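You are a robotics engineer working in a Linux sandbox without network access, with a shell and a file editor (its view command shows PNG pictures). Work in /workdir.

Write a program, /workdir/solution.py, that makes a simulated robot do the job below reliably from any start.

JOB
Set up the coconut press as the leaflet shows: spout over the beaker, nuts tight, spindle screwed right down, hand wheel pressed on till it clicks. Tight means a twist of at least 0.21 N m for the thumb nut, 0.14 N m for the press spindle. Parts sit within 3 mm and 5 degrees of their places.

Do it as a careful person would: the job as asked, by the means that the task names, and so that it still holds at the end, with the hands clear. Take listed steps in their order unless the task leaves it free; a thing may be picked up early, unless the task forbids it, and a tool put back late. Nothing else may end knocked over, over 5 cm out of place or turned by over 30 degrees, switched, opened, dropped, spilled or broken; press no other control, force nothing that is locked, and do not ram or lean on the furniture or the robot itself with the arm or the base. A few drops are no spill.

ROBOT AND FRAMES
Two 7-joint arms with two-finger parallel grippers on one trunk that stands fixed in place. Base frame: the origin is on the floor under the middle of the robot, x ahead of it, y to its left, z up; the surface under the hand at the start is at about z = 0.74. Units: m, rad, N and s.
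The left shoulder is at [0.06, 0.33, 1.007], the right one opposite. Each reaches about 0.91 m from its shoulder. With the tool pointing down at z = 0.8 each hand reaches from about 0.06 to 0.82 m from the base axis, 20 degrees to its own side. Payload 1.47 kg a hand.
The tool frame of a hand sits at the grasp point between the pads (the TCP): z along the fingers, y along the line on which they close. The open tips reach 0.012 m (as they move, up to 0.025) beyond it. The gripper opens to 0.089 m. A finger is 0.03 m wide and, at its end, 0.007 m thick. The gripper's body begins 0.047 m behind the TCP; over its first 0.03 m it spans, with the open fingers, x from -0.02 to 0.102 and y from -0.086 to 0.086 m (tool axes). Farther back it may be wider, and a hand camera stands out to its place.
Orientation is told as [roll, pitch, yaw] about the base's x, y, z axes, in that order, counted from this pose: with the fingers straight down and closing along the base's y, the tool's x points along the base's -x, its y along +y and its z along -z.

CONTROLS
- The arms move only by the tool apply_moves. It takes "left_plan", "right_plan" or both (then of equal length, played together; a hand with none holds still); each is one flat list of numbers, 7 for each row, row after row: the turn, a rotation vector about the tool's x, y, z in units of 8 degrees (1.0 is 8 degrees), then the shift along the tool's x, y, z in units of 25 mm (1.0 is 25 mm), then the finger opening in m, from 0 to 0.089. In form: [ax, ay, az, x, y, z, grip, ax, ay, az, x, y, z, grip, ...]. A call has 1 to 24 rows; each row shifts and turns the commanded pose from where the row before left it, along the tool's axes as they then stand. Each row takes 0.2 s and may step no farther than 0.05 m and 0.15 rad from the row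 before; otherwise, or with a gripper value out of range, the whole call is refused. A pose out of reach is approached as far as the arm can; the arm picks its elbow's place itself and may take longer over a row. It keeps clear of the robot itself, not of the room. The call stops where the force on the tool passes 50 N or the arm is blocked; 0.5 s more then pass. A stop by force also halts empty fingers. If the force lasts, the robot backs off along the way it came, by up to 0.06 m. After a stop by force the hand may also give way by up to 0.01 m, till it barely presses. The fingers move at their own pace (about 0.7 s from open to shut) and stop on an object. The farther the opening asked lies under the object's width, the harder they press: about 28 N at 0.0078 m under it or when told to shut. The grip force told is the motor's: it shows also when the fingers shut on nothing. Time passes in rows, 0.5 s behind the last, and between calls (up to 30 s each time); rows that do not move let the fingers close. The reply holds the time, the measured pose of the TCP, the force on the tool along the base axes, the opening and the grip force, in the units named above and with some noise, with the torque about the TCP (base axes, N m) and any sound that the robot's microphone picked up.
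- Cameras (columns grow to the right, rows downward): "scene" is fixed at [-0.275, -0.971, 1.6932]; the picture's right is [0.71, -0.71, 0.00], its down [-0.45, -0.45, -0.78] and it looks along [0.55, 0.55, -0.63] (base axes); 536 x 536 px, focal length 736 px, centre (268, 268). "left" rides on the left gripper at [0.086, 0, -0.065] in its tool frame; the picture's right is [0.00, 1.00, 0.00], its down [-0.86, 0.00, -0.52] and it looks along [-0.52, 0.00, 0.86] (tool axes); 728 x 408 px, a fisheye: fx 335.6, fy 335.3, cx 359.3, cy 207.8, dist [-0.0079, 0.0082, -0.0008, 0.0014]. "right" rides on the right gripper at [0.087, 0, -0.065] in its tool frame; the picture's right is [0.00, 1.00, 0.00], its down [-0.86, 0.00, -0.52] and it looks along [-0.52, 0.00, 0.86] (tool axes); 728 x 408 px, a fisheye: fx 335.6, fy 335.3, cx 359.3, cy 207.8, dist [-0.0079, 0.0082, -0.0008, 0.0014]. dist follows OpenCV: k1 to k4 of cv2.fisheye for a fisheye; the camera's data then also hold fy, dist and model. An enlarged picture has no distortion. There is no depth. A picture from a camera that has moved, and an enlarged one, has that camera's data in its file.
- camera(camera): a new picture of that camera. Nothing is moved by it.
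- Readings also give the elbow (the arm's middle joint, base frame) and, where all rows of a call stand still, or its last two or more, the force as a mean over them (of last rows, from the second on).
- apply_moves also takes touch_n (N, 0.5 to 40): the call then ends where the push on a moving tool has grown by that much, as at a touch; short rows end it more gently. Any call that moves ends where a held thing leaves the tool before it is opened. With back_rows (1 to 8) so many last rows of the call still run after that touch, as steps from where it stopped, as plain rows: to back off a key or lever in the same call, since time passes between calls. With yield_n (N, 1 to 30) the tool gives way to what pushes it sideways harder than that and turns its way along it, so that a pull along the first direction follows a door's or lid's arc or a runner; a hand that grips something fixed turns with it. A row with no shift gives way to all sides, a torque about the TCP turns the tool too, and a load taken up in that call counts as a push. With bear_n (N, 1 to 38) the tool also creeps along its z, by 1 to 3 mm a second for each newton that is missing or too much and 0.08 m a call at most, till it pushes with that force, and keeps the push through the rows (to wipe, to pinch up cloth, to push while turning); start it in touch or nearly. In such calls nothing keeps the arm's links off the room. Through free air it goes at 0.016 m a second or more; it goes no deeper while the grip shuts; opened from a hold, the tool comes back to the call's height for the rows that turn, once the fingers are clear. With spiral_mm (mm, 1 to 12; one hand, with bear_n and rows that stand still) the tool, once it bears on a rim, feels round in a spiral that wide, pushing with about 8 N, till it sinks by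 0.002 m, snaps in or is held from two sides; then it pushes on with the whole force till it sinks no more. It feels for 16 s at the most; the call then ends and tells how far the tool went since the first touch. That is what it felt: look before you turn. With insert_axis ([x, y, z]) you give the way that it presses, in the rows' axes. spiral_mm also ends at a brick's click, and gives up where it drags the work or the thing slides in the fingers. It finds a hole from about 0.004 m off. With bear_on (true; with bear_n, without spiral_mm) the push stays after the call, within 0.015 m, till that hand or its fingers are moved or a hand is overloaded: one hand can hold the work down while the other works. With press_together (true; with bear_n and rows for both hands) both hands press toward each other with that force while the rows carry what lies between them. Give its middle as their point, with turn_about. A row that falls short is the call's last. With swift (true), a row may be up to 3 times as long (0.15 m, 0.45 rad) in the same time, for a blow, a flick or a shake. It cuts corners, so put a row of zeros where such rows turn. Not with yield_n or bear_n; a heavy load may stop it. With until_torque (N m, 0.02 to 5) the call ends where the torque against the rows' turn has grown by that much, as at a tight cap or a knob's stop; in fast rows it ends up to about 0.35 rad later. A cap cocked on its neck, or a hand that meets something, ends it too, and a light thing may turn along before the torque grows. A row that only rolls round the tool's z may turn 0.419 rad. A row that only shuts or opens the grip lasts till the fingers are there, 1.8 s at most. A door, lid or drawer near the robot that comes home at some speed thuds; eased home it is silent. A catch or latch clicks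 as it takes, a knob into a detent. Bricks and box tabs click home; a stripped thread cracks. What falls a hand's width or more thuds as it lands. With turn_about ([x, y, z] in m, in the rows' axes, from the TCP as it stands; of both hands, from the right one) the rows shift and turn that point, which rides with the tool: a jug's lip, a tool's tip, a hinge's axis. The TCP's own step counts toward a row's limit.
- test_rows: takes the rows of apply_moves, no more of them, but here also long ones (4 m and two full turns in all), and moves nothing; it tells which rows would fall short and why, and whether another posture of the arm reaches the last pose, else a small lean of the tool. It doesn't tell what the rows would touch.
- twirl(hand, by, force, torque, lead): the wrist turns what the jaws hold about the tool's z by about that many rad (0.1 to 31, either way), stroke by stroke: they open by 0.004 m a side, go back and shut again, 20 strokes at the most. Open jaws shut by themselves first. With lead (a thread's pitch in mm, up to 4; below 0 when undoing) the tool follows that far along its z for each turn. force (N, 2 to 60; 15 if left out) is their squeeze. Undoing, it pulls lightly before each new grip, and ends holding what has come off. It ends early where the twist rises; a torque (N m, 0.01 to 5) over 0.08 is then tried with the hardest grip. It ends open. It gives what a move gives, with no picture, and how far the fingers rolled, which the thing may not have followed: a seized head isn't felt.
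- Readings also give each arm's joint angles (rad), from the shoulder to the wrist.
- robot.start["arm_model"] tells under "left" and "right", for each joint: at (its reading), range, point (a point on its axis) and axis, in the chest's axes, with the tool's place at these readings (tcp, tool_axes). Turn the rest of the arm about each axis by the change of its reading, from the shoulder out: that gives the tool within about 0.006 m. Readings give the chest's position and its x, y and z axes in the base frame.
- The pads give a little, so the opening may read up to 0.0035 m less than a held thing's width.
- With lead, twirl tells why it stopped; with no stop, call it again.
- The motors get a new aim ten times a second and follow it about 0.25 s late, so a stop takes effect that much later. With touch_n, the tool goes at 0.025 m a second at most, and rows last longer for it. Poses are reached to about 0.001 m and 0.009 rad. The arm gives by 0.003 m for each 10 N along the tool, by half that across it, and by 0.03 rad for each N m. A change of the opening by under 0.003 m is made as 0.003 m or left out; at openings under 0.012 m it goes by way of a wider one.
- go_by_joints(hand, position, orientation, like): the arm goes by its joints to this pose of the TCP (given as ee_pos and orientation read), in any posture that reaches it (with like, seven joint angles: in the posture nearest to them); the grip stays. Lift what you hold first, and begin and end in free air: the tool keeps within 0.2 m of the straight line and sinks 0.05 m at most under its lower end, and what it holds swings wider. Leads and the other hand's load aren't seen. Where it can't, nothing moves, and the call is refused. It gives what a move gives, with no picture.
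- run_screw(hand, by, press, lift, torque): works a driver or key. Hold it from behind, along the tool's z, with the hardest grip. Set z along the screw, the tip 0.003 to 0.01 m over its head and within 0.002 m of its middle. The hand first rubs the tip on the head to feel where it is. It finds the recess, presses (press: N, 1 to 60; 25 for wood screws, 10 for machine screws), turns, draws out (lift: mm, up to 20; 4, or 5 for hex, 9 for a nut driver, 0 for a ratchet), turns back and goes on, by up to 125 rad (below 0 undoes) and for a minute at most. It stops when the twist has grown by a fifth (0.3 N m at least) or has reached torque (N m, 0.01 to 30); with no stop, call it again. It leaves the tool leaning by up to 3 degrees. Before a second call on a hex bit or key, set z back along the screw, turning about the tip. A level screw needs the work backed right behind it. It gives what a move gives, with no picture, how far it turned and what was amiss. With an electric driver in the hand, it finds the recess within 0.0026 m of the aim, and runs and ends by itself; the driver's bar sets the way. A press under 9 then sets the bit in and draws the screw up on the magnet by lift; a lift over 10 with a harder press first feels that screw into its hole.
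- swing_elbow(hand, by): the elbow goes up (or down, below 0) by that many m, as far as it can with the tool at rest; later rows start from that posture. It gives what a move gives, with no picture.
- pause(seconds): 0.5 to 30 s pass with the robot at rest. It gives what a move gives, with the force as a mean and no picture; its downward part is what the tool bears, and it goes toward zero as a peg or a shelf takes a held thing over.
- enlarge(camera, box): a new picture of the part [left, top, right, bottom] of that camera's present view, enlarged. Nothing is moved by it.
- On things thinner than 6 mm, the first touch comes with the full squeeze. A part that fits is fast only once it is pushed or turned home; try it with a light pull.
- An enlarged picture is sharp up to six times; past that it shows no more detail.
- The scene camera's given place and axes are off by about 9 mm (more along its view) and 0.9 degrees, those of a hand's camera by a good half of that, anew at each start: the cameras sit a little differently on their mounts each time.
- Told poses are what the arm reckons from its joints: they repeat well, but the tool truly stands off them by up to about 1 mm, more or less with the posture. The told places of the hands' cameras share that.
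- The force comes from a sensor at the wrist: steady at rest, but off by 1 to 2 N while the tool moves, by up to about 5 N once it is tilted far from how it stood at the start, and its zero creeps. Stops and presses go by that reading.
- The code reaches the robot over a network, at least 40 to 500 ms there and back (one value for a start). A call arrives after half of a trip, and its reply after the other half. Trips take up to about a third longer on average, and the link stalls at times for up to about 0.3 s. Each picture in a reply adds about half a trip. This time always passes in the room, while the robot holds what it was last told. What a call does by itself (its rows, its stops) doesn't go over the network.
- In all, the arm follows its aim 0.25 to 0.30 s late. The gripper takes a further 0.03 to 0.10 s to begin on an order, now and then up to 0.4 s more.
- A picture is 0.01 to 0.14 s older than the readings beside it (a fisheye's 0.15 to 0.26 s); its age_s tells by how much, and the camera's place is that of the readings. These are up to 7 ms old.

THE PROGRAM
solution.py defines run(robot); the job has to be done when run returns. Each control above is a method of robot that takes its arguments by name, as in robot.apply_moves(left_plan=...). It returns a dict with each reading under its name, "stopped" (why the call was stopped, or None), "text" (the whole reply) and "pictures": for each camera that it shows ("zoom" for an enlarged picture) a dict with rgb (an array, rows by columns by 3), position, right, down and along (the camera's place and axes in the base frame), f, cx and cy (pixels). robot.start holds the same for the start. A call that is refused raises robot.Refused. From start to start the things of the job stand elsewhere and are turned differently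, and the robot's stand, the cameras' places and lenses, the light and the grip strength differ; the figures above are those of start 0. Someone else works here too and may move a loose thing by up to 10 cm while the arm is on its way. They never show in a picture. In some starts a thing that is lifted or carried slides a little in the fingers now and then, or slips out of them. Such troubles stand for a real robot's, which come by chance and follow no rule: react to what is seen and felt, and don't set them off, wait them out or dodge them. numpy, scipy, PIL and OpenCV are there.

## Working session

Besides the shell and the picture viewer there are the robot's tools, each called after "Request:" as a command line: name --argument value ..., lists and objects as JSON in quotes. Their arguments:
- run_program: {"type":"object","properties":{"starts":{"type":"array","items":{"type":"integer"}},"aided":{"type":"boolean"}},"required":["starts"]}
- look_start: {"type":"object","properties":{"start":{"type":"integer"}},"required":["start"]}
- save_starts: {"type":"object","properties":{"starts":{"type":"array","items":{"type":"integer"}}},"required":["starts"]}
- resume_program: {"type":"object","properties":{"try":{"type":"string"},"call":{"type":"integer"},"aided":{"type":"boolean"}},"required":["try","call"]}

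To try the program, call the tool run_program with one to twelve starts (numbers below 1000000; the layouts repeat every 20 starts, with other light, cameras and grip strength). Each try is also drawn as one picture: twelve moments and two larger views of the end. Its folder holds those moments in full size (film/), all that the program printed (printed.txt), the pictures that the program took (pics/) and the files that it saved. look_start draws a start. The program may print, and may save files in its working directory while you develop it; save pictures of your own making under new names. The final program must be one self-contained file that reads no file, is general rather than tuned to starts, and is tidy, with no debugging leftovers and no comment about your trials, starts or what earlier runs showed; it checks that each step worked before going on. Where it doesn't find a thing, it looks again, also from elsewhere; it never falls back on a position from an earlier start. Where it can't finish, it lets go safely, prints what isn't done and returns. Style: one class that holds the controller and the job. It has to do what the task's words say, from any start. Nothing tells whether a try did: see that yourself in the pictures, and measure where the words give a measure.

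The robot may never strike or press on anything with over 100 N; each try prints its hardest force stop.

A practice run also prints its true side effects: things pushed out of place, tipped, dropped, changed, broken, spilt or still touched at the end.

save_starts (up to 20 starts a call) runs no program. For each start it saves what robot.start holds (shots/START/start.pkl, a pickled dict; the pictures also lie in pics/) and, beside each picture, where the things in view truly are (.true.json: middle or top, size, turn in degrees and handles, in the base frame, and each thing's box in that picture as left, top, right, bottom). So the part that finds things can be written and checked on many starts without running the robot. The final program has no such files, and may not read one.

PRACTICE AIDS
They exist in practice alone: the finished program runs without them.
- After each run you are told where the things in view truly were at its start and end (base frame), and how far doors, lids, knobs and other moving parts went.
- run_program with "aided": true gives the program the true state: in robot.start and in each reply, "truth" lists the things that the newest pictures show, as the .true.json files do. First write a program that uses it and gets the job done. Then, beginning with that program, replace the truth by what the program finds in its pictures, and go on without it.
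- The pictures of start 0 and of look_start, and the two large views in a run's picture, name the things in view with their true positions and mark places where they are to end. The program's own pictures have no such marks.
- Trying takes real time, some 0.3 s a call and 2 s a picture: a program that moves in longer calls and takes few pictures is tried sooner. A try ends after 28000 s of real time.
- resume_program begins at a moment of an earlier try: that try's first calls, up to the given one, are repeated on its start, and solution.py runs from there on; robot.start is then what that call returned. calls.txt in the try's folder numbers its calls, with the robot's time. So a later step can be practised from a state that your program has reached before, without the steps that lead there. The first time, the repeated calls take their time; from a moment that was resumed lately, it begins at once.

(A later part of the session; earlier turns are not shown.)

```bash
cd /workdir && ls runs | tail -3 && grep -n "def note_offset" -A9 solution.py | head -40 && tail -8 solution.py
```

```text
049_start255
050_start252
050_start255
1450:    def note_offset(self, name):
1451-        """Notes how far off the press's axis a part sits, so that errors don't add up above it."""
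1452-        base = self.poses["base"]
1453-        spot = standing(*base[:3, 3], bearing(self.arm, base[:3, 3]))
1454-        views = self.look_closely(spot, placed(SHAPES["base"], base), (90, -90))
1455-        part, axis = (settle(behind(views, self.solids(thing)), shape_of(thing), self.poses[thing],
1456-                             LEVEL, 2 * MM)[0] for thing in (name, "base"))
1457-        self.offsets[name] = np.clip((part - axis)[:2, 3], -1.5 * MM, 1.5 * MM)
1458-
1459-    def sight_seat(self, name, span):
--
1979:def note_offset(j,name,_f=C_.note_offset):
1980-    old=(j.poses[name]-j.seat(name))[:2,3]+j.offsets[PARTS[name].parent]/2
1981-    _f(j,name); base=j.poses['base']
1982-    spot=standing(*base[:3,3],bearing(j.arm,base[:3,3])); R=[]
1983-    for yaws in ((-135,45),(135,-45)) if name!='pan' else ((-45,135),):
1984-        views=j.look_closely(spot,placed(SHAPES['base'],base),yaws)
1985-        (a,s),(b,t)=(settle(behind(views,j.solids(t)),shape_of(t),j.poses[t],LEVEL,2*MM) for t in (name,'base'))
1986-        R.append(f'{np.round((a-b)[:2,3]*1000,2).tolist()} {s:.2f} {t:.2f}')
1987-    T={t['name'].split()[-1]:t for t in TRUTH['now']}
1988-    o=lambda k: np.array(T[k]['centre'])[:2]-apply(turn(z=heading(j.poses[k])),CENTRE[k])[:2]
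C_.note_offset=note_offset
def run(robot,_run=run):
    fit=C_.fit
    def f(j,n):
        if n in('pan','basket','cake','plate'): fit(j,n)
        if n=='plate': j.note_offset(n)
    C_.fit=f
    _run(robot)
```

Request:
run_program --starts '[255,252,232,246,241,254,239,251]' --aided true

```text
start 255: the program ran to its end; ended at 428 s after 244 calls; force stops 0; side effects: none; picture: runs/051_start255/film.png
truly, at the start (base frame, m): coconut press base middle [0.507, 0.014, 0.838], turned -102.0 degrees; milk beaker middle [0.424, 0.199, 0.76], turned 81.0 degrees; spout pan middle [0.585, 0.255, 0.753], turned -92.0 degrees; press basket middle [0.636, 0.393, 0.771], turned -67.0 degrees; grated coconut cake middle [0.411, 0.324, 0.768], turned -80.0 degrees; pressing plate middle [0.418, -0.177, 0.759], turned 176.0 degrees; cross bar middle [0.754, -0.342, 0.75], turned 21.0 degrees; thumb nut middle [0.355, -0.278, 0.748], turned -99.0 degrees; thumb nut middle [0.354, -0.413, 0.748], turned -149.0 degrees; press spindle middle [0.527, -0.106, 0.752], turned -106.0 degrees; hand wheel middle [0.518, -0.365, 0.756], turned -24.0 degrees; coconut dish middle [0.411, 0.324, 0.745], turned -80.0 degrees; spindle holder middle [0.556, -0.187, 0.755], turned -74.0 degrees; leaflet middle [0.781, 0.008, 0.873], turned -91.0 degrees
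truly, at the end (base frame, m): coconut press base middle [0.507, 0.014, 0.838], turned -102.0 degrees; milk beaker middle [0.424, 0.199, 0.76], turned 81.0 degrees; spout pan middle [0.524, 0.01, 0.819], turned -102.0 degrees; press basket middle [0.539, 0.006, 0.841], turned -110.0 degrees; pressing plate middle [0.539, 0.007, 0.877], turned 178.0 degrees; cross bar middle [0.754, -0.342, 0.75], turned 21.0 degrees; thumb nut middle [0.355, -0.278, 0.748], turned -99.0 degrees; thumb nut middle [0.354, -0.413, 0.748], turned -149.0 degrees; press spindle middle [0.527, -0.106, 0.752], turned -106.0 degrees; hand wheel middle [0.518, -0.365, 0.756], turned -24.0 degrees; coconut dish middle [0.411, 0.324, 0.745], turned -79.0 degrees
OFF pan left old [0.36, -0.05] new [0.87, -0.68] other [0.97, -0.52] 0.53 0.61 true [1.06, -0.59]
OFF basket left old [1.0, -0.4] new [1.03, -0.85] other [1.07, -0.62] 0.71 0.63 [1.06, -0.59] 0.72 0.62 true [1.41, -0.38]
OFF plate left old [0.74, -0.6] new [0.37, -1.04] other [0.53, -0.94] 0.73 0.64 [0.49, -0.91] 0.79 0.63 true [1.41, -0.38]
The press is set up.

start 252: the program ran to its end; ended at 481 s after 246 calls; force stops 0; side effects: none; picture: runs/051_start252/film.png
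truly, at the start (base frame, m): coconut press base middle [0.457, 0.026, 0.838], turned -10.0 degrees; milk beaker middle [0.399, 0.264, 0.76], turned 97.0 degrees; spout pan middle [0.558, 0.294, 0.753], turned -117.0 degrees; press basket middle [0.561, 0.47, 0.771], turned 47.0 degrees; grated coconut cake middle [0.376, 0.42, 0.768], turned -91.0 degrees; pressing plate middle [0.352, -0.176, 0.759], turned -90.0 degrees; cross bar middle [0.608, -0.293, 0.75], turned -63.0 degrees; thumb nut middle [0.365, -0.293, 0.748], turned 86.0 degrees; thumb nut middle [0.366, -0.4, 0.748], turned -33.0 degrees; press spindle middle [0.493, -0.171, 0.756], turned -70.0 degrees; hand wheel middle [0.499, -0.281, 0.756], turned -98.0 degrees; spindle holder middle [0.507, -0.146, 0.755], turned -84.0 degrees; coconut dish middle [0.376, 0.42, 0.745], turned -91.0 degrees; leaflet middle [0.792, 0.085, 0.873], turned -98.0 degrees
truly, at the end (base frame, m): coconut press base middle [0.457, 0.026, 0.838], turned -10.0 degrees; milk beaker middle [0.399, 0.264, 0.76], turned 97.0 degrees; spout pan middle [0.461, 0.043, 0.819], turned -10.0 degrees; press basket middle [0.464, 0.057, 0.841], turned -39.0 degrees; grated coconut cake middle [0.463, 0.057, 0.834], turned -143.0 degrees; pressing plate middle [0.463, 0.057, 0.877], turned -86.0 degrees; cross bar middle [0.608, -0.293, 0.75], turned -63.0 degrees; thumb nut middle [0.365, -0.293, 0.748], turned 86.0 degrees; thumb nut middle [0.366, -0.4, 0.748], turned -33.0 degrees; press spindle middle [0.493, -0.171, 0.756], turned -70.0 degrees; hand wheel middle [0.499, -0.281, 0.756], turned -98.0 degrees; coconut dish middle [0.376, 0.42, 0.745], turned -91.0 degrees
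OFF pan left old [0.26, 0.21] new [0.44, 0.63] other [0.79, 0.49] 0.51 0.62 true [0.97, 0.98]
OFF basket left old [0.4, -0.17] new [0.62, -0.4] other [0.52, -0.2] 0.64 0.58 [0.63, -0.23] 0.70 0.62 true [0.14, 0.25]
OFF plate left old [0.58, -0.65] new [0.43, -0.21] other [0.61, -0.25] 0.72 0.57 [0.45, -0.35] 0.78 0.62 true [0.14, 0.25]
The press is set up.

start 232: the program ran to its end; ended at 443 s after 246 calls; force stops 0; side effects: none; picture: runs/051_start232/film.png
truly, at the start (base frame, m): coconut press base middle [0.457, 0.026, 0.838], turned -10.0 degrees; milk beaker middle [0.399, 0.264, 0.76], turned 97.0 degrees; spout pan middle [0.558, 0.294, 0.753], turned -117.0 degrees; press basket middle [0.561, 0.47, 0.771], turned 47.0 degrees; grated coconut cake middle [0.376, 0.42, 0.768], turned -91.0 degrees; pressing plate middle [0.352, -0.176, 0.759], turned -90.0 degrees; cross bar middle [0.608, -0.293, 0.75], turned -63.0 degrees; thumb nut middle [0.365, -0.293, 0.748], turned 86.0 degrees; thumb nut middle [0.366, -0.4, 0.748], turned -33.0 degrees; press spindle middle [0.493, -0.171, 0.756], turned -70.0 degrees; hand wheel middle [0.499, -0.281, 0.756], turned -98.0 degrees; spindle holder middle [0.507, -0.146, 0.755], turned -84.0 degrees; leaflet middle [0.792, 0.085, 0.873], turned -98.0 degrees; coconut dish middle [0.376, 0.42, 0.745], turned -91.0 degrees
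truly, at the end (base frame, m): coconut press base middle [0.457, 0.026, 0.838], turned -10.0 degrees; milk beaker middle [0.399, 0.264, 0.76], turned 97.0 degrees; spout pan middle [0.461, 0.043, 0.819], turned -10.0 degrees; press basket middle [0.463, 0.057, 0.841], turned -37.0 degrees; grated coconut cake middle [0.463, 0.057, 0.834], turned -143.0 degrees; pressing plate middle [0.464, 0.057, 0.877], turned -86.0 degrees; cross bar middle [0.608, -0.293, 0.75], turned -63.0 degrees; thumb nut middle [0.365, -0.293, 0.748], turned 86.0 degrees; thumb nut middle [0.366, -0.4, 0.748], turned -33.0 degrees; press spindle middle [0.493, -0.171, 0.756], turned -70.0 degrees; hand wheel middle [0.499, -0.281, 0.756], turned -98.0 degrees; coconut dish middle [0.376, 0.42, 0.745], turned -91.0 degrees
OFF pan left old [0.45, -0.04] new [0.68, 0.35] other [0.83, 0.36] 0.59 0.67 true [1.19, 0.94]
OFF basket left old [-0.35, 0.35] new [-0.27, 0.46] other [-0.31, 0.53] 0.72 0.60 [-0.2, 0.48] 0.76 0.64 true [0.46, 1.19]
OFF plate left old [0.16, -0.41] new [0.67, -0.46] other [0.62, -0.37] 0.77 0.58 [0.75, -0.46] 0.83 0.68 true [1.46, 0.19]
The press is set up.

start 246: the program ran to its end; ended at 624 s after 333 calls; force stops 0; side effects: none; picture: runs/051_start246/film.png
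truly, at the start (base frame, m): coconut press base middle [0.542, -0.057, 0.838], turned -98.0 degrees; milk beaker middle [0.487, 0.14, 0.76], turned 157.0 degrees; spout pan middle [0.636, 0.142, 0.753], turned 103.0 degrees; press basket middle [0.602, 0.29, 0.771], turned 62.0 degrees; grated coconut cake middle [0.449, 0.288, 0.768], turned -102.0 degrees; pressing plate middle [0.367, -0.134, 0.759], turned -166.0 degrees; cross bar middle [0.664, -0.331, 0.75], turned -86.0 degrees; thumb nut middle [0.436, -0.329, 0.748], turned 152.0 degrees; thumb nut middle [0.403, -0.425, 0.748], turned 113.0 degrees; press spindle middle [0.497, -0.179, 0.752], turned 176.0 degrees; hand wheel middle [0.568, -0.364, 0.756], turned 91.0 degrees; spindle holder middle [0.525, -0.26, 0.755], turned -90.0 degrees; coconut dish middle [0.449, 0.288, 0.745], turned -102.0 degrees
truly, at the end (base frame, m): coconut press base middle [0.542, -0.057, 0.838], turned -98.0 degrees; milk beaker middle [0.487, 0.14, 0.76], turned 157.0 degrees; spout pan middle [0.559, -0.059, 0.819], turned -98.0 degrees; press basket middle [0.573, -0.061, 0.841], turned -63.0 degrees; grated coconut cake middle [0.574, -0.061, 0.834], turned -157.0 degrees; pressing plate middle [0.573, -0.061, 0.877], turned -145.0 degrees; cross bar middle [0.664, -0.331, 0.75], turned -86.0 degrees; thumb nut middle [0.436, -0.329, 0.748], turned 152.0 degrees; thumb nut middle [0.403, -0.425, 0.748], turned 113.0 degrees; press spindle middle [0.497, -0.179, 0.752], turned 176.0 degrees; hand wheel middle [0.568, -0.364, 0.756], turned 91.0 degrees; coconut dish middle [0.449, 0.288, 0.745], turned -102.0 degrees; spindle holder middle [0.525, -0.26, 0.755], turned -90.0 degrees
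OFF pan right old [-0.07, 0.42] new [0.71, -0.12] other [0.64, -0.1] 0.56 0.60 true [0.86, 0.31]
Trouble with the basket: stopped in row 14 (left hand): the held thing left the tool; the commanded pose is now the measured one.
OFF basket left old [0.37, -0.17] new [0.57, -0.07] other [0.61, 0.15] 0.71 0.64 [0.66, 0.0] 0.69 0.63 true [0.03, 0.52]
OFF plate left old [0.43, -0.78] new [0.16, -0.18] other [0.39, 0.14] 0.76 0.65 [0.22, 0.01] 0.77 0.64 true [0.03, 0.52]
The press is set up.

start 241: the program ran to its end; ended at 419 s after 244 calls; force stops 0; side effects: none; picture: runs/051_start241/film.png
truly, at the start (base frame, m): coconut press base middle [0.497, 0.034, 0.838], turned -84.0 degrees; milk beaker middle [0.295, 0.129, 0.76], turned 32.0 degrees; spout pan middle [0.477, 0.237, 0.753], turned -70.0 degrees; press basket middle [0.525, 0.417, 0.771], turned -145.0 degrees; grated coconut cake middle [0.326, 0.392, 0.768], turned -93.0 degrees; pressing plate middle [0.302, -0.145, 0.759], turned 150.0 degrees; cross bar middle [0.548, -0.291, 0.75], turned 60.0 degrees; thumb nut middle [0.332, -0.252, 0.748], turned -173.0 degrees; thumb nut middle [0.307, -0.437, 0.748], turned 38.0 degrees; press spindle middle [0.33, -0.021, 0.752], turned -116.0 degrees; hand wheel middle [0.394, -0.33, 0.756], turned -144.0 degrees; spindle holder middle [0.425, -0.21, 0.755], turned -90.0 degrees; coconut dish middle [0.326, 0.392, 0.745], turned -93.0 degrees
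truly, at the end (base frame, m): coconut press base middle [0.497, 0.034, 0.838], turned -84.0 degrees; milk beaker middle [0.295, 0.129, 0.76], turned 32.0 degrees; spout pan middle [0.514, 0.035, 0.819], turned -84.0 degrees; press basket middle [0.529, 0.037, 0.841], turned -154.0 degrees; pressing plate middle [0.529, 0.037, 0.877], turned 171.0 degrees; cross bar middle [0.548, -0.291, 0.75], turned 60.0 degrees; thumb nut middle [0.332, -0.252, 0.748], turned -173.0 degrees; thumb nut middle [0.307, -0.437, 0.748], turned 38.0 degrees; press spindle middle [0.33, -0.021, 0.752], turned -116.0 degrees; hand wheel middle [0.394, -0.33, 0.756], turned -144.0 degrees; coconut dish middle [0.326, 0.393, 0.745], turned -93.0 degrees
OFF pan left old [-0.2, -0.07] new [0.59, -0.51] other [0.66, -0.44] 0.53 0.61 true [0.8, -0.81]
OFF basket left old [0.43, -1.36] new [0.52, -1.43] other [0.42, -1.27] 0.72 0.66 [0.72, -1.27] 0.71 0.63 true [0.89, -1.44]
OFF plate left old [0.35, -0.74] new [0.66, 0.21] other [0.72, 0.33] 0.69 0.69 [0.85, 0.41] 0.77 0.61 true [0.89, -0.44]
The press is set up.

start 254: the program ran to its end; ended at 427 s after 248 calls; force stops 0; side effects: none; picture: runs/051_start254/film.png
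truly, at the start (base frame, m): coconut press base middle [0.478, 0.042, 0.838], turned 44.0 degrees; milk beaker middle [0.333, 0.256, 0.76], turned -179.0 degrees; spout pan middle [0.501, 0.278, 0.753], turned -93.0 degrees; press basket middle [0.619, 0.477, 0.771], turned 83.0 degrees; grated coconut cake middle [0.4, 0.45, 0.768], turned -66.0 degrees; pressing plate middle [0.334, -0.451, 0.759], turned -9.0 degrees; cross bar middle [0.637, -0.306, 0.75], turned 134.0 degrees; thumb nut middle [0.377, -0.213, 0.748], turned 144.0 degrees; thumb nut middle [0.36, -0.294, 0.748], turned -116.0 degrees; press spindle middle [0.493, -0.287, 0.752], turned 1.0 degrees; hand wheel middle [0.432, -0.358, 0.756], turned -155.0 degrees; spindle holder middle [0.475, -0.16, 0.755], turned -90.0 degrees; coconut dish middle [0.4, 0.45, 0.745], turned -66.0 degrees; leaflet middle [0.792, 0.032, 0.873], turned -78.0 degrees
truly, at the end (base frame, m): coconut press base middle [0.478, 0.042, 0.838], turned 44.0 degrees; milk beaker middle [0.333, 0.256, 0.76], turned -179.0 degrees; spout pan middle [0.467, 0.055, 0.819], turned 44.0 degrees; press basket middle [0.456, 0.065, 0.841], turned 51.0 degrees; pressing plate middle [0.456, 0.065, 0.877], turned 20.0 degrees; cross bar middle [0.637, -0.306, 0.75], turned 134.0 degrees; thumb nut middle [0.377, -0.213, 0.748], turned 144.0 degrees; thumb nut middle [0.36, -0.294, 0.748], turned -116.0 degrees; press spindle middle [0.493, -0.287, 0.752], turned 1.0 degrees; hand wheel middle [0.432, -0.358, 0.756], turned -155.0 degrees; coconut dish middle [0.4, 0.45, 0.745], turned -66.0 degrees
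OFF pan left old [-0.17, 0.48] new [-0.09, 0.85] other [-0.07, 0.71] 0.58 0.69 true [0.46, 1.41]
OFF basket left old [0.72, 0.41] new [0.67, 0.43] other [0.6, 0.37] 0.69 0.70 [0.64, 0.48] 0.73 0.68 true [0.92, 0.66]
OFF plate right old [-0.02, 0.52] new [-0.33, 0.53] other [-0.21, 0.36] 0.79 0.67 [0.03, 0.3] 0.74 0.67 true [-0.08, 0.66]
The press is set up.

start 239: the program ran to its end; ended at 467 s after 248 calls; force stops 0; side effects: none; picture: runs/051_start239/film.png
truly, at the start (base frame, m): coconut press base middle [0.573, 0.007, 0.838], turned 167.0 degrees; milk beaker middle [0.39, 0.122, 0.76], turned 125.0 degrees; spout pan middle [0.596, 0.221, 0.753], turned 4.0 degrees; press basket middle [0.724, 0.391, 0.771], turned 158.0 degrees; grated coconut cake middle [0.407, 0.272, 0.768], turned -109.0 degrees; pressing plate middle [0.387, -0.193, 0.759], turned -179.0 degrees; cross bar middle [0.68, -0.27, 0.75], turned 106.0 degrees; thumb nut middle [0.42, -0.288, 0.748], turned 65.0 degrees; thumb nut middle [0.385, -0.378, 0.748], turned -106.0 degrees; press spindle middle [0.525, -0.161, 0.752], turned -20.0 degrees; hand wheel middle [0.491, -0.385, 0.756], turned -99.0 degrees; spindle holder middle [0.525, -0.21, 0.755], turned -90.0 degrees; coconut dish middle [0.407, 0.272, 0.745], turned -109.0 degrees
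truly, at the end (base frame, m): coconut press base middle [0.573, 0.007, 0.838], turned 167.0 degrees; milk beaker middle [0.39, 0.122, 0.76], turned 125.0 degrees; spout pan middle [0.569, -0.01, 0.819], turned 167.0 degrees; press basket middle [0.566, -0.024, 0.841], turned 72.0 degrees; grated coconut cake middle [0.567, -0.024, 0.834], turned -152.0 degrees; pressing plate middle [0.566, -0.024, 0.877], turned -175.0 degrees; cross bar middle [0.68, -0.27, 0.75], turned 106.0 degrees; thumb nut middle [0.42, -0.288, 0.748], turned 65.0 degrees; thumb nut middle [0.385, -0.378, 0.748], turned -106.0 degrees; press spindle middle [0.525, -0.161, 0.752], turned -20.0 degrees; hand wheel middle [0.491, -0.385, 0.756], turned -99.0 degrees; coconut dish middle [0.407, 0.273, 0.745], turned -109.0 degrees
OFF pan left old [0.11, -0.2] new [-0.19, -1.1] other [-0.32, -0.89] 0.50 0.59 true [-0.83, -1.01]
OFF basket left old [0.54, -0.36] new [0.42, -0.59] other [0.19, -0.28] 0.70 0.58 [0.52, -0.48] 0.74 0.61 true [-0.72, -0.34]
OFF plate left old [0.11, -0.35] new [0.12, 0.05] other [-0.21, 1.35] 0.64 0.53 [0.34, 0.48] 0.73 0.60 true [-0.72, -0.34]
The press is set up.

start 251: the program ran to its end; ended at 441 s after 247 calls; force stops 0; side effects: none; picture: runs/051_start251/film.png
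truly, at the start (base frame, m): coconut press base middle [0.546, -0.001, 0.838], turned -95.0 degrees; milk beaker middle [0.393, 0.074, 0.76], turned -172.0 degrees; spout pan middle [0.616, 0.211, 0.753], turned -59.0 degrees; press basket middle [0.639, 0.361, 0.771], turned -86.0 degrees; grated coconut cake middle [0.406, 0.387, 0.768], turned -110.0 degrees; pressing plate middle [0.656, -0.248, 0.759], turned -109.0 degrees; cross bar middle [0.577, -0.146, 0.75], turned 177.0 degrees; thumb nut middle [0.386, -0.2, 0.748], turned -4.0 degrees; thumb nut middle [0.377, -0.354, 0.748], turned 174.0 degrees; press spindle middle [0.432, -0.301, 0.752], turned 109.0 degrees; hand wheel middle [0.53, -0.332, 0.756], turned 133.0 degrees; spindle holder middle [0.525, -0.21, 0.755], turned -90.0 degrees; coconut dish middle [0.406, 0.387, 0.745], turned -110.0 degrees
truly, at the end (base frame, m): coconut press base middle [0.546, -0.001, 0.838], turned -95.0 degrees; milk beaker middle [0.393, 0.074, 0.76], turned -172.0 degrees; spout pan middle [0.563, -0.002, 0.819], turned -95.0 degrees; press basket middle [0.578, -0.004, 0.841], turned 134.0 degrees; grated coconut cake middle [0.578, -0.004, 0.834], turned -180.0 degrees; pressing plate middle [0.577, -0.004, 0.877], turned -86.0 degrees; cross bar middle [0.577, -0.146, 0.75], turned 177.0 degrees; thumb nut middle [0.386, -0.2, 0.748], turned -4.0 degrees; thumb nut middle [0.377, -0.354, 0.748], turned 174.0 degrees; press spindle middle [0.432, -0.301, 0.752], turned 109.0 degrees; hand wheel middle [0.53, -0.332, 0.756], turned 133.0 degrees; coconut dish middle [0.406, 0.387, 0.745], turned -110.0 degrees
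OFF pan left old [0.41, -0.02] new [0.62, 0.03] other [0.46, -0.2] 0.54 0.63 true [0.75, 0.26]
OFF basket left old [0.49, -0.42] new [0.73, 0.17] other [0.73, 0.36] 0.73 0.63 [0.78, 0.1] 0.74 0.60 true [0.82, 0.71]
OFF plate right old [-0.01, 0.24] new [0.41, -0.03] other [0.55, -0.32] 0.77 0.59 [0.46, -0.06] 0.73 0.57 true [-0.18, -0.29]
The press is set up.
```

```bash
cd /workdir && cat src/*.py > solution.py && python3 -m py_compile solution.py && awk 'length>100{print FNR" long"}' solution.py; cp solution.py final_v2.py; diff final_v1.py final_v2.py; grep -n "truth\|pickle\|open(" solution.py
```

```text
1452,1453c1452,1457
<         self.offsets[name] = ((self.poses[name] - self.seat(name))[:2, 3]
<                               + self.offsets[PARTS[name].parent] / 2)
---
>         base = self.poses["base"]
>         spot = standing(*base[:3, 3], bearing(self.arm, base[:3, 3]))
>         views = self.look_closely(spot, placed(SHAPES["base"], base), (90, -90))
>         part, axis = (settle(behind(views, self.solids(thing)), shape_of(thing), self.poses[thing],
>                              LEVEL, 2 * MM)[0] for thing in (name, "base"))
>         self.offsets[name] = np.clip((part - axis)[:2, 3], -1.5 * MM, 1.5 * MM)
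```

Request:
run_program --starts '[256,257,258,259,260,261,262,263,264,265,266,267]'

```text
start 256: the program ran to its end; ended at 1796 s after 804 calls; force stops 0; side effects: none; picture: runs/052_start256/film.png
truly, at the start (base frame, m): coconut press base middle [0.599, 0.025, 0.838], turned -27.0 degrees; milk beaker middle [0.411, 0.14, 0.76], turned -97.0 degrees; spout pan middle [0.669, 0.246, 0.753], turned 180.0 degrees; press basket middle [0.713, 0.447, 0.771], turned 3.0 degrees; grated coconut cake middle [0.531, 0.254, 0.768], turned -84.0 degrees; pressing plate middle [0.403, -0.139, 0.759], turned -84.0 degrees; cross bar middle [0.776, -0.303, 0.75], turned -132.0 degrees; thumb nut middle [0.432, -0.319, 0.748], turned 79.0 degrees; thumb nut middle [0.519, -0.439, 0.748], turned 127.0 degrees; press spindle middle [0.619, -0.14, 0.752], turned 153.0 degrees; hand wheel middle [0.505, -0.299, 0.756], turned 38.0 degrees; spindle holder middle [0.575, -0.21, 0.755], turned -90.0 degrees; coconut dish middle [0.531, 0.254, 0.745], turned -84.0 degrees
truly, at the end (base frame, m): coconut press base middle [0.599, 0.025, 0.838], turned -27.0 degrees; milk beaker middle [0.57, -0.03, 0.775], turned -94.0 degrees; spout pan middle [0.607, 0.04, 0.819], turned -27.0 degrees; press basket middle [0.614, 0.052, 0.841], turned -83.0 degrees; pressing plate middle [0.614, 0.052, 0.877], turned -81.0 degrees; cross bar middle [0.614, 0.053, 0.912], turned 153.0 degrees; thumb nut middle [0.54, 0.09, 0.926], turned -108.0 degrees; thumb nut middle [0.686, 0.016, 0.926], turned 10.0 degrees; press spindle middle [0.614, 0.053, 0.933], turned -60.0 degrees; hand wheel middle [0.614, 0.053, 0.973], turned -168.0 degrees
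Trouble with the second nut: stopped in row 11 (right hand): the held thing left the tool; the commanded pose is now the measured one.
The press is set up.

start 257: the program ran to its end; ended at 1260 s after 638 calls; force stops 0; side effects: none; picture: runs/052_start257/film.png
truly, at the start (base frame, m): coconut press base middle [0.491, -0.024, 0.838], turned -3.0 degrees; milk beaker middle [0.263, 0.104, 0.76], turned 144.0 degrees; spout pan middle [0.502, 0.186, 0.753], turned -95.0 degrees; press basket middle [0.567, 0.38, 0.771], turned -155.0 degrees; grated coconut cake middle [0.298, 0.243, 0.768], turned -93.0 degrees; pressing plate middle [0.257, -0.027, 0.759], turned -79.0 degrees; cross bar middle [0.571, -0.257, 0.75], turned 163.0 degrees; thumb nut middle [0.259, -0.382, 0.748], turned -45.0 degrees; thumb nut middle [0.427, -0.534, 0.748], turned 93.0 degrees; press spindle middle [0.393, -0.264, 0.753], turned 66.0 degrees; hand wheel middle [0.528, -0.433, 0.756], turned 139.0 degrees; spindle holder middle [0.418, -0.303, 0.755], turned -101.0 degrees; coconut dish middle [0.298, 0.243, 0.745], turned -93.0 degrees
truly, at the end (base frame, m): coconut press base middle [0.491, -0.024, 0.838], turned -3.0 degrees; milk beaker middle [0.488, -0.086, 0.775], turned 171.0 degrees; spout pan middle [0.493, -0.007, 0.819], turned -3.0 degrees; press basket middle [0.493, 0.009, 0.841], turned -96.0 degrees; grated coconut cake middle [0.493, 0.009, 0.834], turned -7.0 degrees; pressing plate middle [0.493, 0.009, 0.877], turned -65.0 degrees; cross bar middle [0.492, 0.008, 0.912], turned 177.0 degrees; thumb nut middle [0.411, 0.012, 0.926], turned 0.0 degrees; thumb nut middle [0.575, 0.003, 0.926], turned 138.0 degrees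; press spindle middle [0.492, 0.008, 0.933], turned -16.0 degrees; hand wheel middle [0.492, 0.008, 0.973], turned -164.0 degrees; spindle holder middle [0.418, -0.303, 0.755], turned -101.0 degrees; coconut dish middle [0.297, 0.244, 0.745], turned -93.0 degrees
Trouble with the cake: stopped in row 6 (left hand): the held thing left the tool; the commanded pose is now the measured one.
The press is set up.

start 258: the program ran to its end; ended at 1600 s after 787 calls; force stops 0; side effects: none; picture: runs/052_start258/film.png
truly, at the start (base frame, m): coconut press base middle [0.552, 0.055, 0.838], turned -62.0 degrees; milk beaker middle [0.351, 0.047, 0.76], turned 114.0 degrees; spout pan middle [0.607, 0.286, 0.753], turned -88.0 degrees; press basket middle [0.72, 0.421, 0.771], turned 11.0 degrees; grated coconut cake middle [0.427, 0.294, 0.768], turned -88.0 degrees; pressing plate middle [0.372, -0.155, 0.759], turned -110.0 degrees; cross bar middle [0.649, -0.208, 0.75], turned 110.0 degrees; thumb nut middle [0.374, -0.264, 0.748], turned 143.0 degrees; thumb nut middle [0.446, -0.308, 0.748], turned -46.0 degrees; press spindle middle [0.543, -0.105, 0.752], turned -95.0 degrees; hand wheel middle [0.543, -0.297, 0.756], turned -59.0 degrees; coconut dish middle [0.427, 0.294, 0.745], turned -88.0 degrees; spindle holder middle [0.492, -0.157, 0.755], turned -58.0 degrees
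truly, at the end (base frame, m): coconut press base middle [0.552, 0.055, 0.838], turned -62.0 degrees; milk beaker middle [0.498, 0.026, 0.775], turned 156.0 degrees; spout pan middle [0.567, 0.064, 0.819], turned -62.0 degrees; press basket middle [0.581, 0.07, 0.841], turned -111.0 degrees; pressing plate middle [0.58, 0.07, 0.877], turned -66.0 degrees; cross bar middle [0.579, 0.071, 0.912], turned -62.0 degrees; thumb nut middle [0.619, -0.002, 0.926], turned 0.0 degrees; thumb nut middle [0.541, 0.143, 0.926], turned -147.0 degrees; press spindle middle [0.579, 0.071, 0.933], turned -34.0 degrees; hand wheel middle [0.579, 0.071, 0.973], turned -150.0 degrees; coconut dish middle [0.428, 0.294, 0.745], turned -88.0 degrees
Trouble with the beaker: the fingers didn't get around the beaker.
Trouble with the pan: stopped in row 3 (left hand): the held thing left the tool; the commanded pose is now the measured one.
Trouble with the first nut: stopped in row 4 (right hand): the held thing left the tool; the commanded pose is now the measured one.
The press is set up.

start 259: the program ran to its end; ended at 1746 s after 760 calls; force stops 0; side effects: none; picture: runs/052_start259/film.png
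truly, at the start (base frame, m): coconut press base middle [0.573, 0.007, 0.838], turned 167.0 degrees; milk beaker middle [0.39, 0.122, 0.76], turned 125.0 degrees; spout pan middle [0.596, 0.221, 0.753], turned 4.0 degrees; press basket middle [0.724, 0.391, 0.771], turned 158.0 degrees; grated coconut cake middle [0.407, 0.272, 0.768], turned -109.0 degrees; pressing plate middle [0.387, -0.193, 0.759], turned -179.0 degrees; cross bar middle [0.68, -0.27, 0.75], turned 106.0 degrees; thumb nut middle [0.42, -0.288, 0.748], turned 65.0 degrees; thumb nut middle [0.385, -0.378, 0.748], turned -106.0 degrees; press spindle middle [0.525, -0.161, 0.752], turned -20.0 degrees; hand wheel middle [0.491, -0.385, 0.756], turned -99.0 degrees; coconut dish middle [0.407, 0.272, 0.745], turned -109.0 degrees; spindle holder middle [0.525, -0.21, 0.755], turned -90.0 degrees
truly, at the end (base frame, m): coconut press base middle [0.573, 0.007, 0.838], turned 167.0 degrees; milk beaker middle [0.587, 0.067, 0.775], turned 52.0 degrees; spout pan middle [0.569, -0.01, 0.819], turned 167.0 degrees; press basket middle [0.567, -0.024, 0.841], turned 70.0 degrees; pressing plate middle [0.567, -0.025, 0.877], turned -162.0 degrees; cross bar middle [0.566, -0.024, 0.912], turned 167.0 degrees; thumb nut middle [0.646, -0.042, 0.926], turned -49.0 degrees; thumb nut middle [0.486, -0.006, 0.926], turned -73.0 degrees; press spindle middle [0.566, -0.024, 0.933], turned -83.0 degrees; hand wheel middle [0.566, -0.024, 0.973], turned -67.0 degrees; coconut dish middle [0.407, 0.272, 0.745], turned -109.0 degrees
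Trouble with the pan: the fingers didn't get around the pan.
Trouble with the bar: stopped in row 8 (right hand): the held thing left the tool; the commanded pose is now the measured one.
The press is set up.

start 260: the program ran to its end; ended at 1493 s after 688 calls; force stops 0; side effects: none; picture: runs/052_start260/film.png
truly, at the start (base frame, m): coconut press base middle [0.378, -0.11, 0.838], turned -42.0 degrees; milk beaker middle [0.292, 0.132, 0.76], turned -101.0 degrees; spout pan middle [0.455, 0.108, 0.753], turned -96.0 degrees; press basket middle [0.547, 0.294, 0.771], turned 39.0 degrees; grated coconut cake middle [0.376, 0.289, 0.768], turned -73.0 degrees; pressing plate middle [0.295, -0.317, 0.759], turned 149.0 degrees; cross bar middle [0.574, -0.465, 0.75], turned 68.0 degrees; thumb nut middle [0.313, -0.442, 0.748], turned 169.0 degrees; thumb nut middle [0.406, -0.4, 0.748], turned 8.0 degrees; press spindle middle [0.421, -0.33, 0.756], turned -33.0 degrees; hand wheel middle [0.457, -0.57, 0.756], turned 25.0 degrees; spindle holder middle [0.431, -0.303, 0.755], turned -100.0 degrees; leaflet middle [0.727, -0.06, 0.873], turned -86.0 degrees; coconut dish middle [0.376, 0.289, 0.745], turned -73.0 degrees
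truly, at the end (base frame, m): coconut press base middle [0.378, -0.11, 0.838], turned -42.0 degrees; milk beaker middle [0.336, -0.157, 0.775], turned -113.0 degrees; spout pan middle [0.39, -0.097, 0.819], turned -42.0 degrees; press basket middle [0.4, -0.087, 0.841], turned 57.0 degrees; grated coconut cake middle [0.4, -0.086, 0.834], turned -163.0 degrees; pressing plate middle [0.4, -0.087, 0.877], turned -118.0 degrees; cross bar middle [0.401, -0.087, 0.912], turned -42.0 degrees; thumb nut middle [0.46, -0.142, 0.926], turned -156.0 degrees; thumb nut middle [0.339, -0.032, 0.926], turned 83.0 degrees; press spindle middle [0.401, -0.087, 0.933], turned 110.0 degrees; hand wheel middle [0.401, -0.087, 0.973], turned 88.0 degrees; spindle holder middle [0.431, -0.303, 0.755], turned -100.0 degrees; coconut dish middle [0.376, 0.29, 0.745], turned -73.0 degrees
Trouble with the pan: the fingers didn't get around the pan.
The press is set up.

start 261: the program ran to its end; ended at 1070 s after 556 calls; force stops 0; side effects: none; picture: runs/052_start261/film.png
truly, at the start (base frame, m): coconut press base middle [0.497, 0.034, 0.838], turned -84.0 degrees; milk beaker middle [0.295, 0.129, 0.76], turned 32.0 degrees; spout pan middle [0.477, 0.237, 0.753], turned -70.0 degrees; press basket middle [0.525, 0.417, 0.771], turned -145.0 degrees; grated coconut cake middle [0.326, 0.392, 0.768], turned -93.0 degrees; pressing plate middle [0.302, -0.145, 0.759], turned 150.0 degrees; cross bar middle [0.548, -0.291, 0.75], turned 60.0 degrees; thumb nut middle [0.332, -0.252, 0.748], turned -173.0 degrees; thumb nut middle [0.307, -0.437, 0.748], turned 38.0 degrees; press spindle middle [0.33, -0.021, 0.752], turned -116.0 degrees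; hand wheel middle [0.394, -0.33, 0.756], turned -144.0 degrees; spindle holder middle [0.425, -0.21, 0.755], turned -90.0 degrees; coconut dish middle [0.326, 0.392, 0.745], turned -93.0 degrees; leaflet middle [0.736, -0.035, 0.873], turned -91.0 degrees
truly, at the end (base frame, m): coconut press base middle [0.497, 0.034, 0.838], turned -84.0 degrees; milk beaker middle [0.435, 0.028, 0.775], turned -21.0 degrees; spout pan middle [0.514, 0.034, 0.819], turned -84.0 degrees; press basket middle [0.528, 0.036, 0.841], turned -154.0 degrees; pressing plate middle [0.529, 0.037, 0.877], turned 171.0 degrees; cross bar middle [0.528, 0.037, 0.912], turned 96.0 degrees; thumb nut middle [0.537, -0.045, 0.926], turned 177.0 degrees; thumb nut middle [0.52, 0.118, 0.926], turned -13.0 degrees; press spindle middle [0.528, 0.037, 0.933], turned -141.0 degrees; hand wheel middle [0.528, 0.037, 0.973], turned -108.0 degrees; coconut dish middle [0.326, 0.393, 0.745], turned -93.0 degrees
The press is set up.

start 262: the program ran to its end; ended at 1120 s after 574 calls; force stops 0; side effects: none; picture: runs/052_start262/film.png
truly, at the start (base frame, m): coconut press base middle [0.401, 0.006, 0.838], turned 104.0 degrees; milk beaker middle [0.331, 0.232, 0.76], turned -166.0 degrees; spout pan middle [0.505, 0.271, 0.753], turned -18.0 degrees; press basket middle [0.485, 0.445, 0.771], turned -172.0 degrees; grated coconut cake middle [0.339, 0.358, 0.768], turned -83.0 degrees; pressing plate middle [0.34, -0.312, 0.759], turned -170.0 degrees; cross bar middle [0.567, -0.134, 0.75], turned 93.0 degrees; thumb nut middle [0.248, -0.192, 0.748], turned -66.0 degrees; thumb nut middle [0.303, -0.446, 0.748], turned 24.0 degrees; press spindle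 middle [0.482, -0.205, 0.752], turned -76.0 degrees; hand wheel middle [0.454, -0.4, 0.756], turned -32.0 degrees; spindle holder middle [0.425, -0.21, 0.755], turned -90.0 degrees; leaflet middle [0.728, 0.021, 0.873], turned -83.0 degrees; coconut dish middle [0.339, 0.358, 0.745], turned -83.0 degrees
truly, at the end (base frame, m): coconut press base middle [0.401, 0.006, 0.838], turned 104.0 degrees; milk beaker middle [0.463, 0.021, 0.775], turned -138.0 degrees; spout pan middle [0.385, 0.002, 0.819], turned 104.0 degrees; press basket middle [0.371, -0.001, 0.841], turned 172.0 degrees; pressing plate middle [0.371, 0.0, 0.877], turned -110.0 degrees; cross bar middle [0.371, -0.002, 0.912], turned 104.0 degrees; thumb nut middle [0.351, 0.078, 0.926], turned -35.0 degrees; thumb nut middle [0.39, -0.081, 0.926], turned 80.0 degrees; press spindle middle [0.371, -0.002, 0.933], turned 49.0 degrees; hand wheel middle [0.371, -0.002, 0.973], turned 27.0 degrees; coconut dish middle [0.339, 0.358, 0.745], turned -83.0 degrees
The press is set up.

start 263: the program ran to its end; ended at 1055 s after 546 calls; force stops 0; side effects: none; picture: runs/052_start263/film.png
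truly, at the start (base frame, m): coconut press base middle [0.598, -0.03, 0.838], turned -180.0 degrees; milk beaker middle [0.378, 0.148, 0.76], turned 92.0 degrees; spout pan middle [0.568, 0.196, 0.753], turned 98.0 degrees; press basket middle [0.672, 0.443, 0.771], turned 109.0 degrees; grated coconut cake middle [0.525, 0.357, 0.768], turned -80.0 degrees; pressing plate middle [0.417, 0.015, 0.759], turned -124.0 degrees; cross bar middle [0.75, -0.375, 0.75], turned -147.0 degrees; thumb nut middle [0.463, -0.363, 0.748], turned 110.0 degrees; thumb nut middle [0.524, -0.458, 0.748], turned -48.0 degrees; press spindle middle [0.572, -0.182, 0.752], turned 16.0 degrees; hand wheel middle [0.368, -0.182, 0.756], turned -41.0 degrees; spindle holder middle [0.525, -0.26, 0.755], turned -90.0 degrees; coconut dish middle [0.525, 0.357, 0.745], turned -80.0 degrees; leaflet middle [0.859, 0.002, 0.873], turned -94.0 degrees
truly, at the end (base frame, m): coconut press base middle [0.598, -0.03, 0.838], turned -180.0 degrees; milk beaker middle [0.598, 0.033, 0.775], turned 33.0 degrees; spout pan middle [0.597, -0.048, 0.819], turned -179.0 degrees; press basket middle [0.598, -0.062, 0.841], turned 109.0 degrees; grated coconut cake middle [0.597, -0.062, 0.834], turned -106.0 degrees; pressing plate middle [0.597, -0.061, 0.877], turned -119.0 degrees; cross bar middle [0.597, -0.062, 0.912], turned -180.0 degrees; thumb nut middle [0.516, -0.062, 0.926], turned 126.0 degrees; thumb nut middle [0.68, -0.061, 0.926], turned -135.0 degrees; press spindle middle [0.597, -0.062, 0.933], turned 81.0 degrees; hand wheel middle [0.597, -0.062, 0.973], turned -41.0 degrees; coconut dish middle [0.525, 0.357, 0.745], turned -80.0 degrees; spindle holder middle [0.525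, -0.26, 0.755], turned -90.0 degrees
The press is set up.

start 264: the program ran to its end; ended at 2419 s after 1598 calls; force stops 0; side effects: none; picture: runs/052_start264/film.png
truly, at the start (base frame, m): coconut press base middle [0.509, -0.066, 0.838], turned 79.0 degrees; milk beaker middle [0.369, 0.141, 0.76], turned -9.0 degrees; spout pan middle [0.558, 0.164, 0.753], turned -110.0 degrees; press basket middle [0.551, 0.345, 0.771], turned 91.0 degrees; grated coconut cake middle [0.367, 0.275, 0.768], turned -100.0 degrees; pressing plate middle [0.335, 0.023, 0.759], turned 7.0 degrees; cross bar middle [0.745, -0.332, 0.75], turned 19.0 degrees; thumb nut middle [0.409, -0.293, 0.748], turned -152.0 degrees; thumb nut middle [0.334, -0.459, 0.748], turned -55.0 degrees; press spindle middle [0.569, -0.345, 0.752], turned -15.0 degrees; hand wheel middle [0.463, -0.476, 0.756], turned 26.0 degrees; coconut dish middle [0.367, 0.275, 0.745], turned -100.0 degrees; leaflet middle [0.787, 0.028, 0.873], turned -87.0 degrees; spindle holder middle [0.475, -0.26, 0.755], turned -90.0 degrees
truly, at the end (base frame, m): coconut press base middle [0.509, -0.067, 0.838], turned 79.0 degrees; milk beaker middle [0.57, -0.079, 0.775], turned -80.0 degrees; spout pan middle [0.493, -0.064, 0.819], turned 79.0 degrees; press basket middle [0.478, -0.061, 0.841], turned 65.0 degrees; pressing plate middle [0.478, -0.061, 0.877], turned -5.0 degrees; cross bar middle [0.478, -0.062, 0.912], turned 79.0 degrees; thumb nut middle [0.494, 0.02, 0.926], turned -176.0 degrees; thumb nut middle [0.463, -0.141, 0.926], turned 34.0 degrees; press spindle middle [0.478, -0.062, 0.933], turned -96.0 degrees; hand wheel middle [0.478, -0.062, 0.973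], turned 75.0 degrees; coconut dish middle [0.367, 0.275, 0.745], turned -100.0 degrees; spindle holder middle [0.475, -0.26, 0.755], turned -90.0 degrees
Trouble with the pan: stopped in row 17 (left hand): the held thing left the tool; the commanded pose is now the measured one.
Trouble with the second nut: stopped in row 8 (right hand): the held thing left the tool; the commanded pose is now the measured one.
Trouble with the second nut: stopped in row 5 (right hand): the held thing left the tool; the commanded pose is now the measured one.
Trouble with the second nut: the second nut doesn't get tight.
The press is set up.

start 265: the program ran to its end; ended at 1214 s after 652 calls; force stops 0; side effects: none; picture: runs/052_start265/film.png
truly, at the start (base frame, m): coconut press base middle [0.55, 0.128, 0.838], turned 56.0 degrees; milk beaker middle [0.364, 0.026, 0.76], turned -134.0 degrees; spout pan middle [0.649, 0.346, 0.753], turned -88.0 degrees; press basket middle [0.677, 0.534, 0.771], turned 118.0 degrees; grated coconut cake middle [0.41, 0.448, 0.768], turned -63.0 degrees; pressing plate middle [0.392, -0.083, 0.759], turned -169.0 degrees; cross bar middle [0.729, -0.223, 0.75], turned -169.0 degrees; thumb nut middle [0.357, -0.186, 0.748], turned 175.0 degrees; thumb nut middle [0.435, -0.336, 0.748], turned -158.0 degrees; press spindle middle [0.595, -0.095, 0.752], turned 100.0 degrees; hand wheel middle [0.555, -0.309, 0.756], turned 38.0 degrees; spindle holder middle [0.525, -0.11, 0.755], turned -90.0 degrees; coconut dish middle [0.41, 0.448, 0.745], turned -63.0 degrees
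truly, at the end (base frame, m): coconut press base middle [0.551, 0.128, 0.838], turned 56.0 degrees; milk beaker middle [0.603, 0.094, 0.775], turned -113.0 degrees; spout pan middle [0.536, 0.138, 0.819], turned 57.0 degrees; press basket middle [0.524, 0.146, 0.841], turned -172.0 degrees; pressing plate middle [0.523, 0.146, 0.877], turned -116.0 degrees; cross bar middle [0.524, 0.146, 0.912], turned -124.0 degrees; thumb nut middle [0.479, 0.077, 0.926], turned -171.0 degrees; thumb nut middle [0.57, 0.214, 0.926], turned 48.0 degrees; press spindle middle [0.524, 0.146, 0.933], turned -61.0 degrees; hand wheel middle [0.524, 0.146, 0.973], turned -56.0 degrees; coconut dish middle [0.41, 0.448, 0.745], turned -63.0 degrees
The press is set up.

start 266: the program ran to its end; ended at 1296 s after 624 calls; force stops 0; side effects: none; picture: runs/052_start266/film.png
truly, at the start (base frame, m): coconut press base middle [0.542, -0.057, 0.838], turned -98.0 degrees; milk beaker middle [0.487, 0.14, 0.76], turned 157.0 degrees; spout pan middle [0.636, 0.142, 0.753], turned 103.0 degrees; press basket middle [0.602, 0.29, 0.771], turned 62.0 degrees; grated coconut cake middle [0.449, 0.288, 0.768], turned -102.0 degrees; pressing plate middle [0.367, -0.134, 0.759], turned -166.0 degrees; cross bar middle [0.664, -0.331, 0.75], turned -86.0 degrees; thumb nut middle [0.436, -0.329, 0.748], turned 152.0 degrees; thumb nut middle [0.403, -0.425, 0.748], turned 113.0 degrees; press spindle middle [0.497, -0.179, 0.752], turned 176.0 degrees; hand wheel middle [0.568, -0.364, 0.756], turned 91.0 degrees; spindle holder middle [0.525, -0.26, 0.755], turned -90.0 degrees; coconut dish middle [0.449, 0.288, 0.745], turned -102.0 degrees
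truly, at the end (base frame, m): coconut press base middle [0.542, -0.057, 0.838], turned -98.0 degrees; milk beaker middle [0.48, -0.048, 0.775], turned 179.0 degrees; spout pan middle [0.558, -0.059, 0.819], turned -98.0 degrees; press basket middle [0.573, -0.061, 0.841], turned -96.0 degrees; grated coconut cake middle [0.573, -0.06, 0.834], turned -142.0 degrees; pressing plate middle [0.573, -0.061, 0.877], turned -174.0 degrees; cross bar middle [0.574, -0.061, 0.912], turned 82.0 degrees; thumb nut middle [0.584, 0.02, 0.926], turned -94.0 degrees; thumb nut middle [0.561, -0.142, 0.926], turned 139.0 degrees; press spindle middle [0.574, -0.061, 0.933], turned -33.0 degrees; hand wheel middle [0.574, -0.061, 0.973], turned 113.0 degrees; coconut dish middle [0.449, 0.289, 0.745], turned -102.0 degrees; spindle holder middle [0.525, -0.26, 0.755], turned -90.0 degrees
Trouble with the basket: the basket is not where it was.
The press is set up.

start 267: the program ran to its end; ended at 1142 s after 556 calls; force stops 0; side effects: none; picture: runs/052_start267/film.png
truly, at the start (base frame, m): coconut press base middle [0.493, 0.111, 0.838], turned 3.0 degrees; milk beaker middle [0.339, 0.258, 0.76], turned 111.0 degrees; spout pan middle [0.484, 0.311, 0.753], turned -70.0 degrees; press basket middle [0.502, 0.535, 0.771], turned -83.0 degrees; grated coconut cake middle [0.303, 0.426, 0.768], turned -86.0 degrees; pressing plate middle [0.284, 0.163, 0.759], turned -4.0 degrees; cross bar middle [0.54, -0.251, 0.75], turned 98.0 degrees; thumb nut middle [0.304, -0.244, 0.748], turned -87.0 degrees; thumb nut middle [0.333, -0.295, 0.748], turned 88.0 degrees; press spindle middle [0.319, -0.096, 0.752], turned -31.0 degrees; hand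 wheel middle [0.441, -0.27, 0.756], turned 127.0 degrees; leaflet middle [0.74, 0.179, 0.873], turned -89.0 degrees; spindle holder middle [0.425, -0.16, 0.755], turned -90.0 degrees; coconut dish middle [0.303, 0.426, 0.745], turned -86.0 degrees
truly, at the end (base frame, m): coconut press base middle [0.493, 0.111, 0.838], turned 3.0 degrees; milk beaker middle [0.496, 0.048, 0.775], turned 23.0 degrees; spout pan middle [0.492, 0.128, 0.819], turned 3.0 degrees; press basket middle [0.492, 0.142, 0.841], turned -170.0 degrees; grated coconut cake middle [0.492, 0.143, 0.834], turned -144.0 degrees; pressing plate middle [0.492, 0.142, 0.877], turned 0.0 degrees; cross bar middle [0.491, 0.143, 0.912], turned 3.0 degrees; thumb nut middle [0.573, 0.147, 0.926], turned 174.0 degrees; thumb nut middle [0.409, 0.138, 0.926], turned 44.0 degrees; press spindle middle [0.491, 0.143, 0.933], turned -64.0 degrees; hand wheel middle [0.491, 0.143, 0.973], turned 164.0 degrees; coconut dish middle [0.303, 0.426, 0.745], turned -86.0 degrees
The press is set up.
```

```bash
cd /workdir && ls runs/052_start264 && ls runs/052_start264/pics | wc -l && sed -n '60,66p' runs/052_start264/calls.txt | cut -c1-260; grep -c "didn't get around" runs/04[0-9]*/printed.txt | grep -v ':0'
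```

```text
calls.txt
film
film.png
pics
printed.txt
solution.py
306
60 95.8 s apply_moves
61 101.0 s apply_moves
62 102.1 s pause
63 102.1 s enlarge
64 103.2 s apply_moves
65 106.0 s apply_moves
66 107.1 s pause
runs/048_start236/printed.txt:1
```

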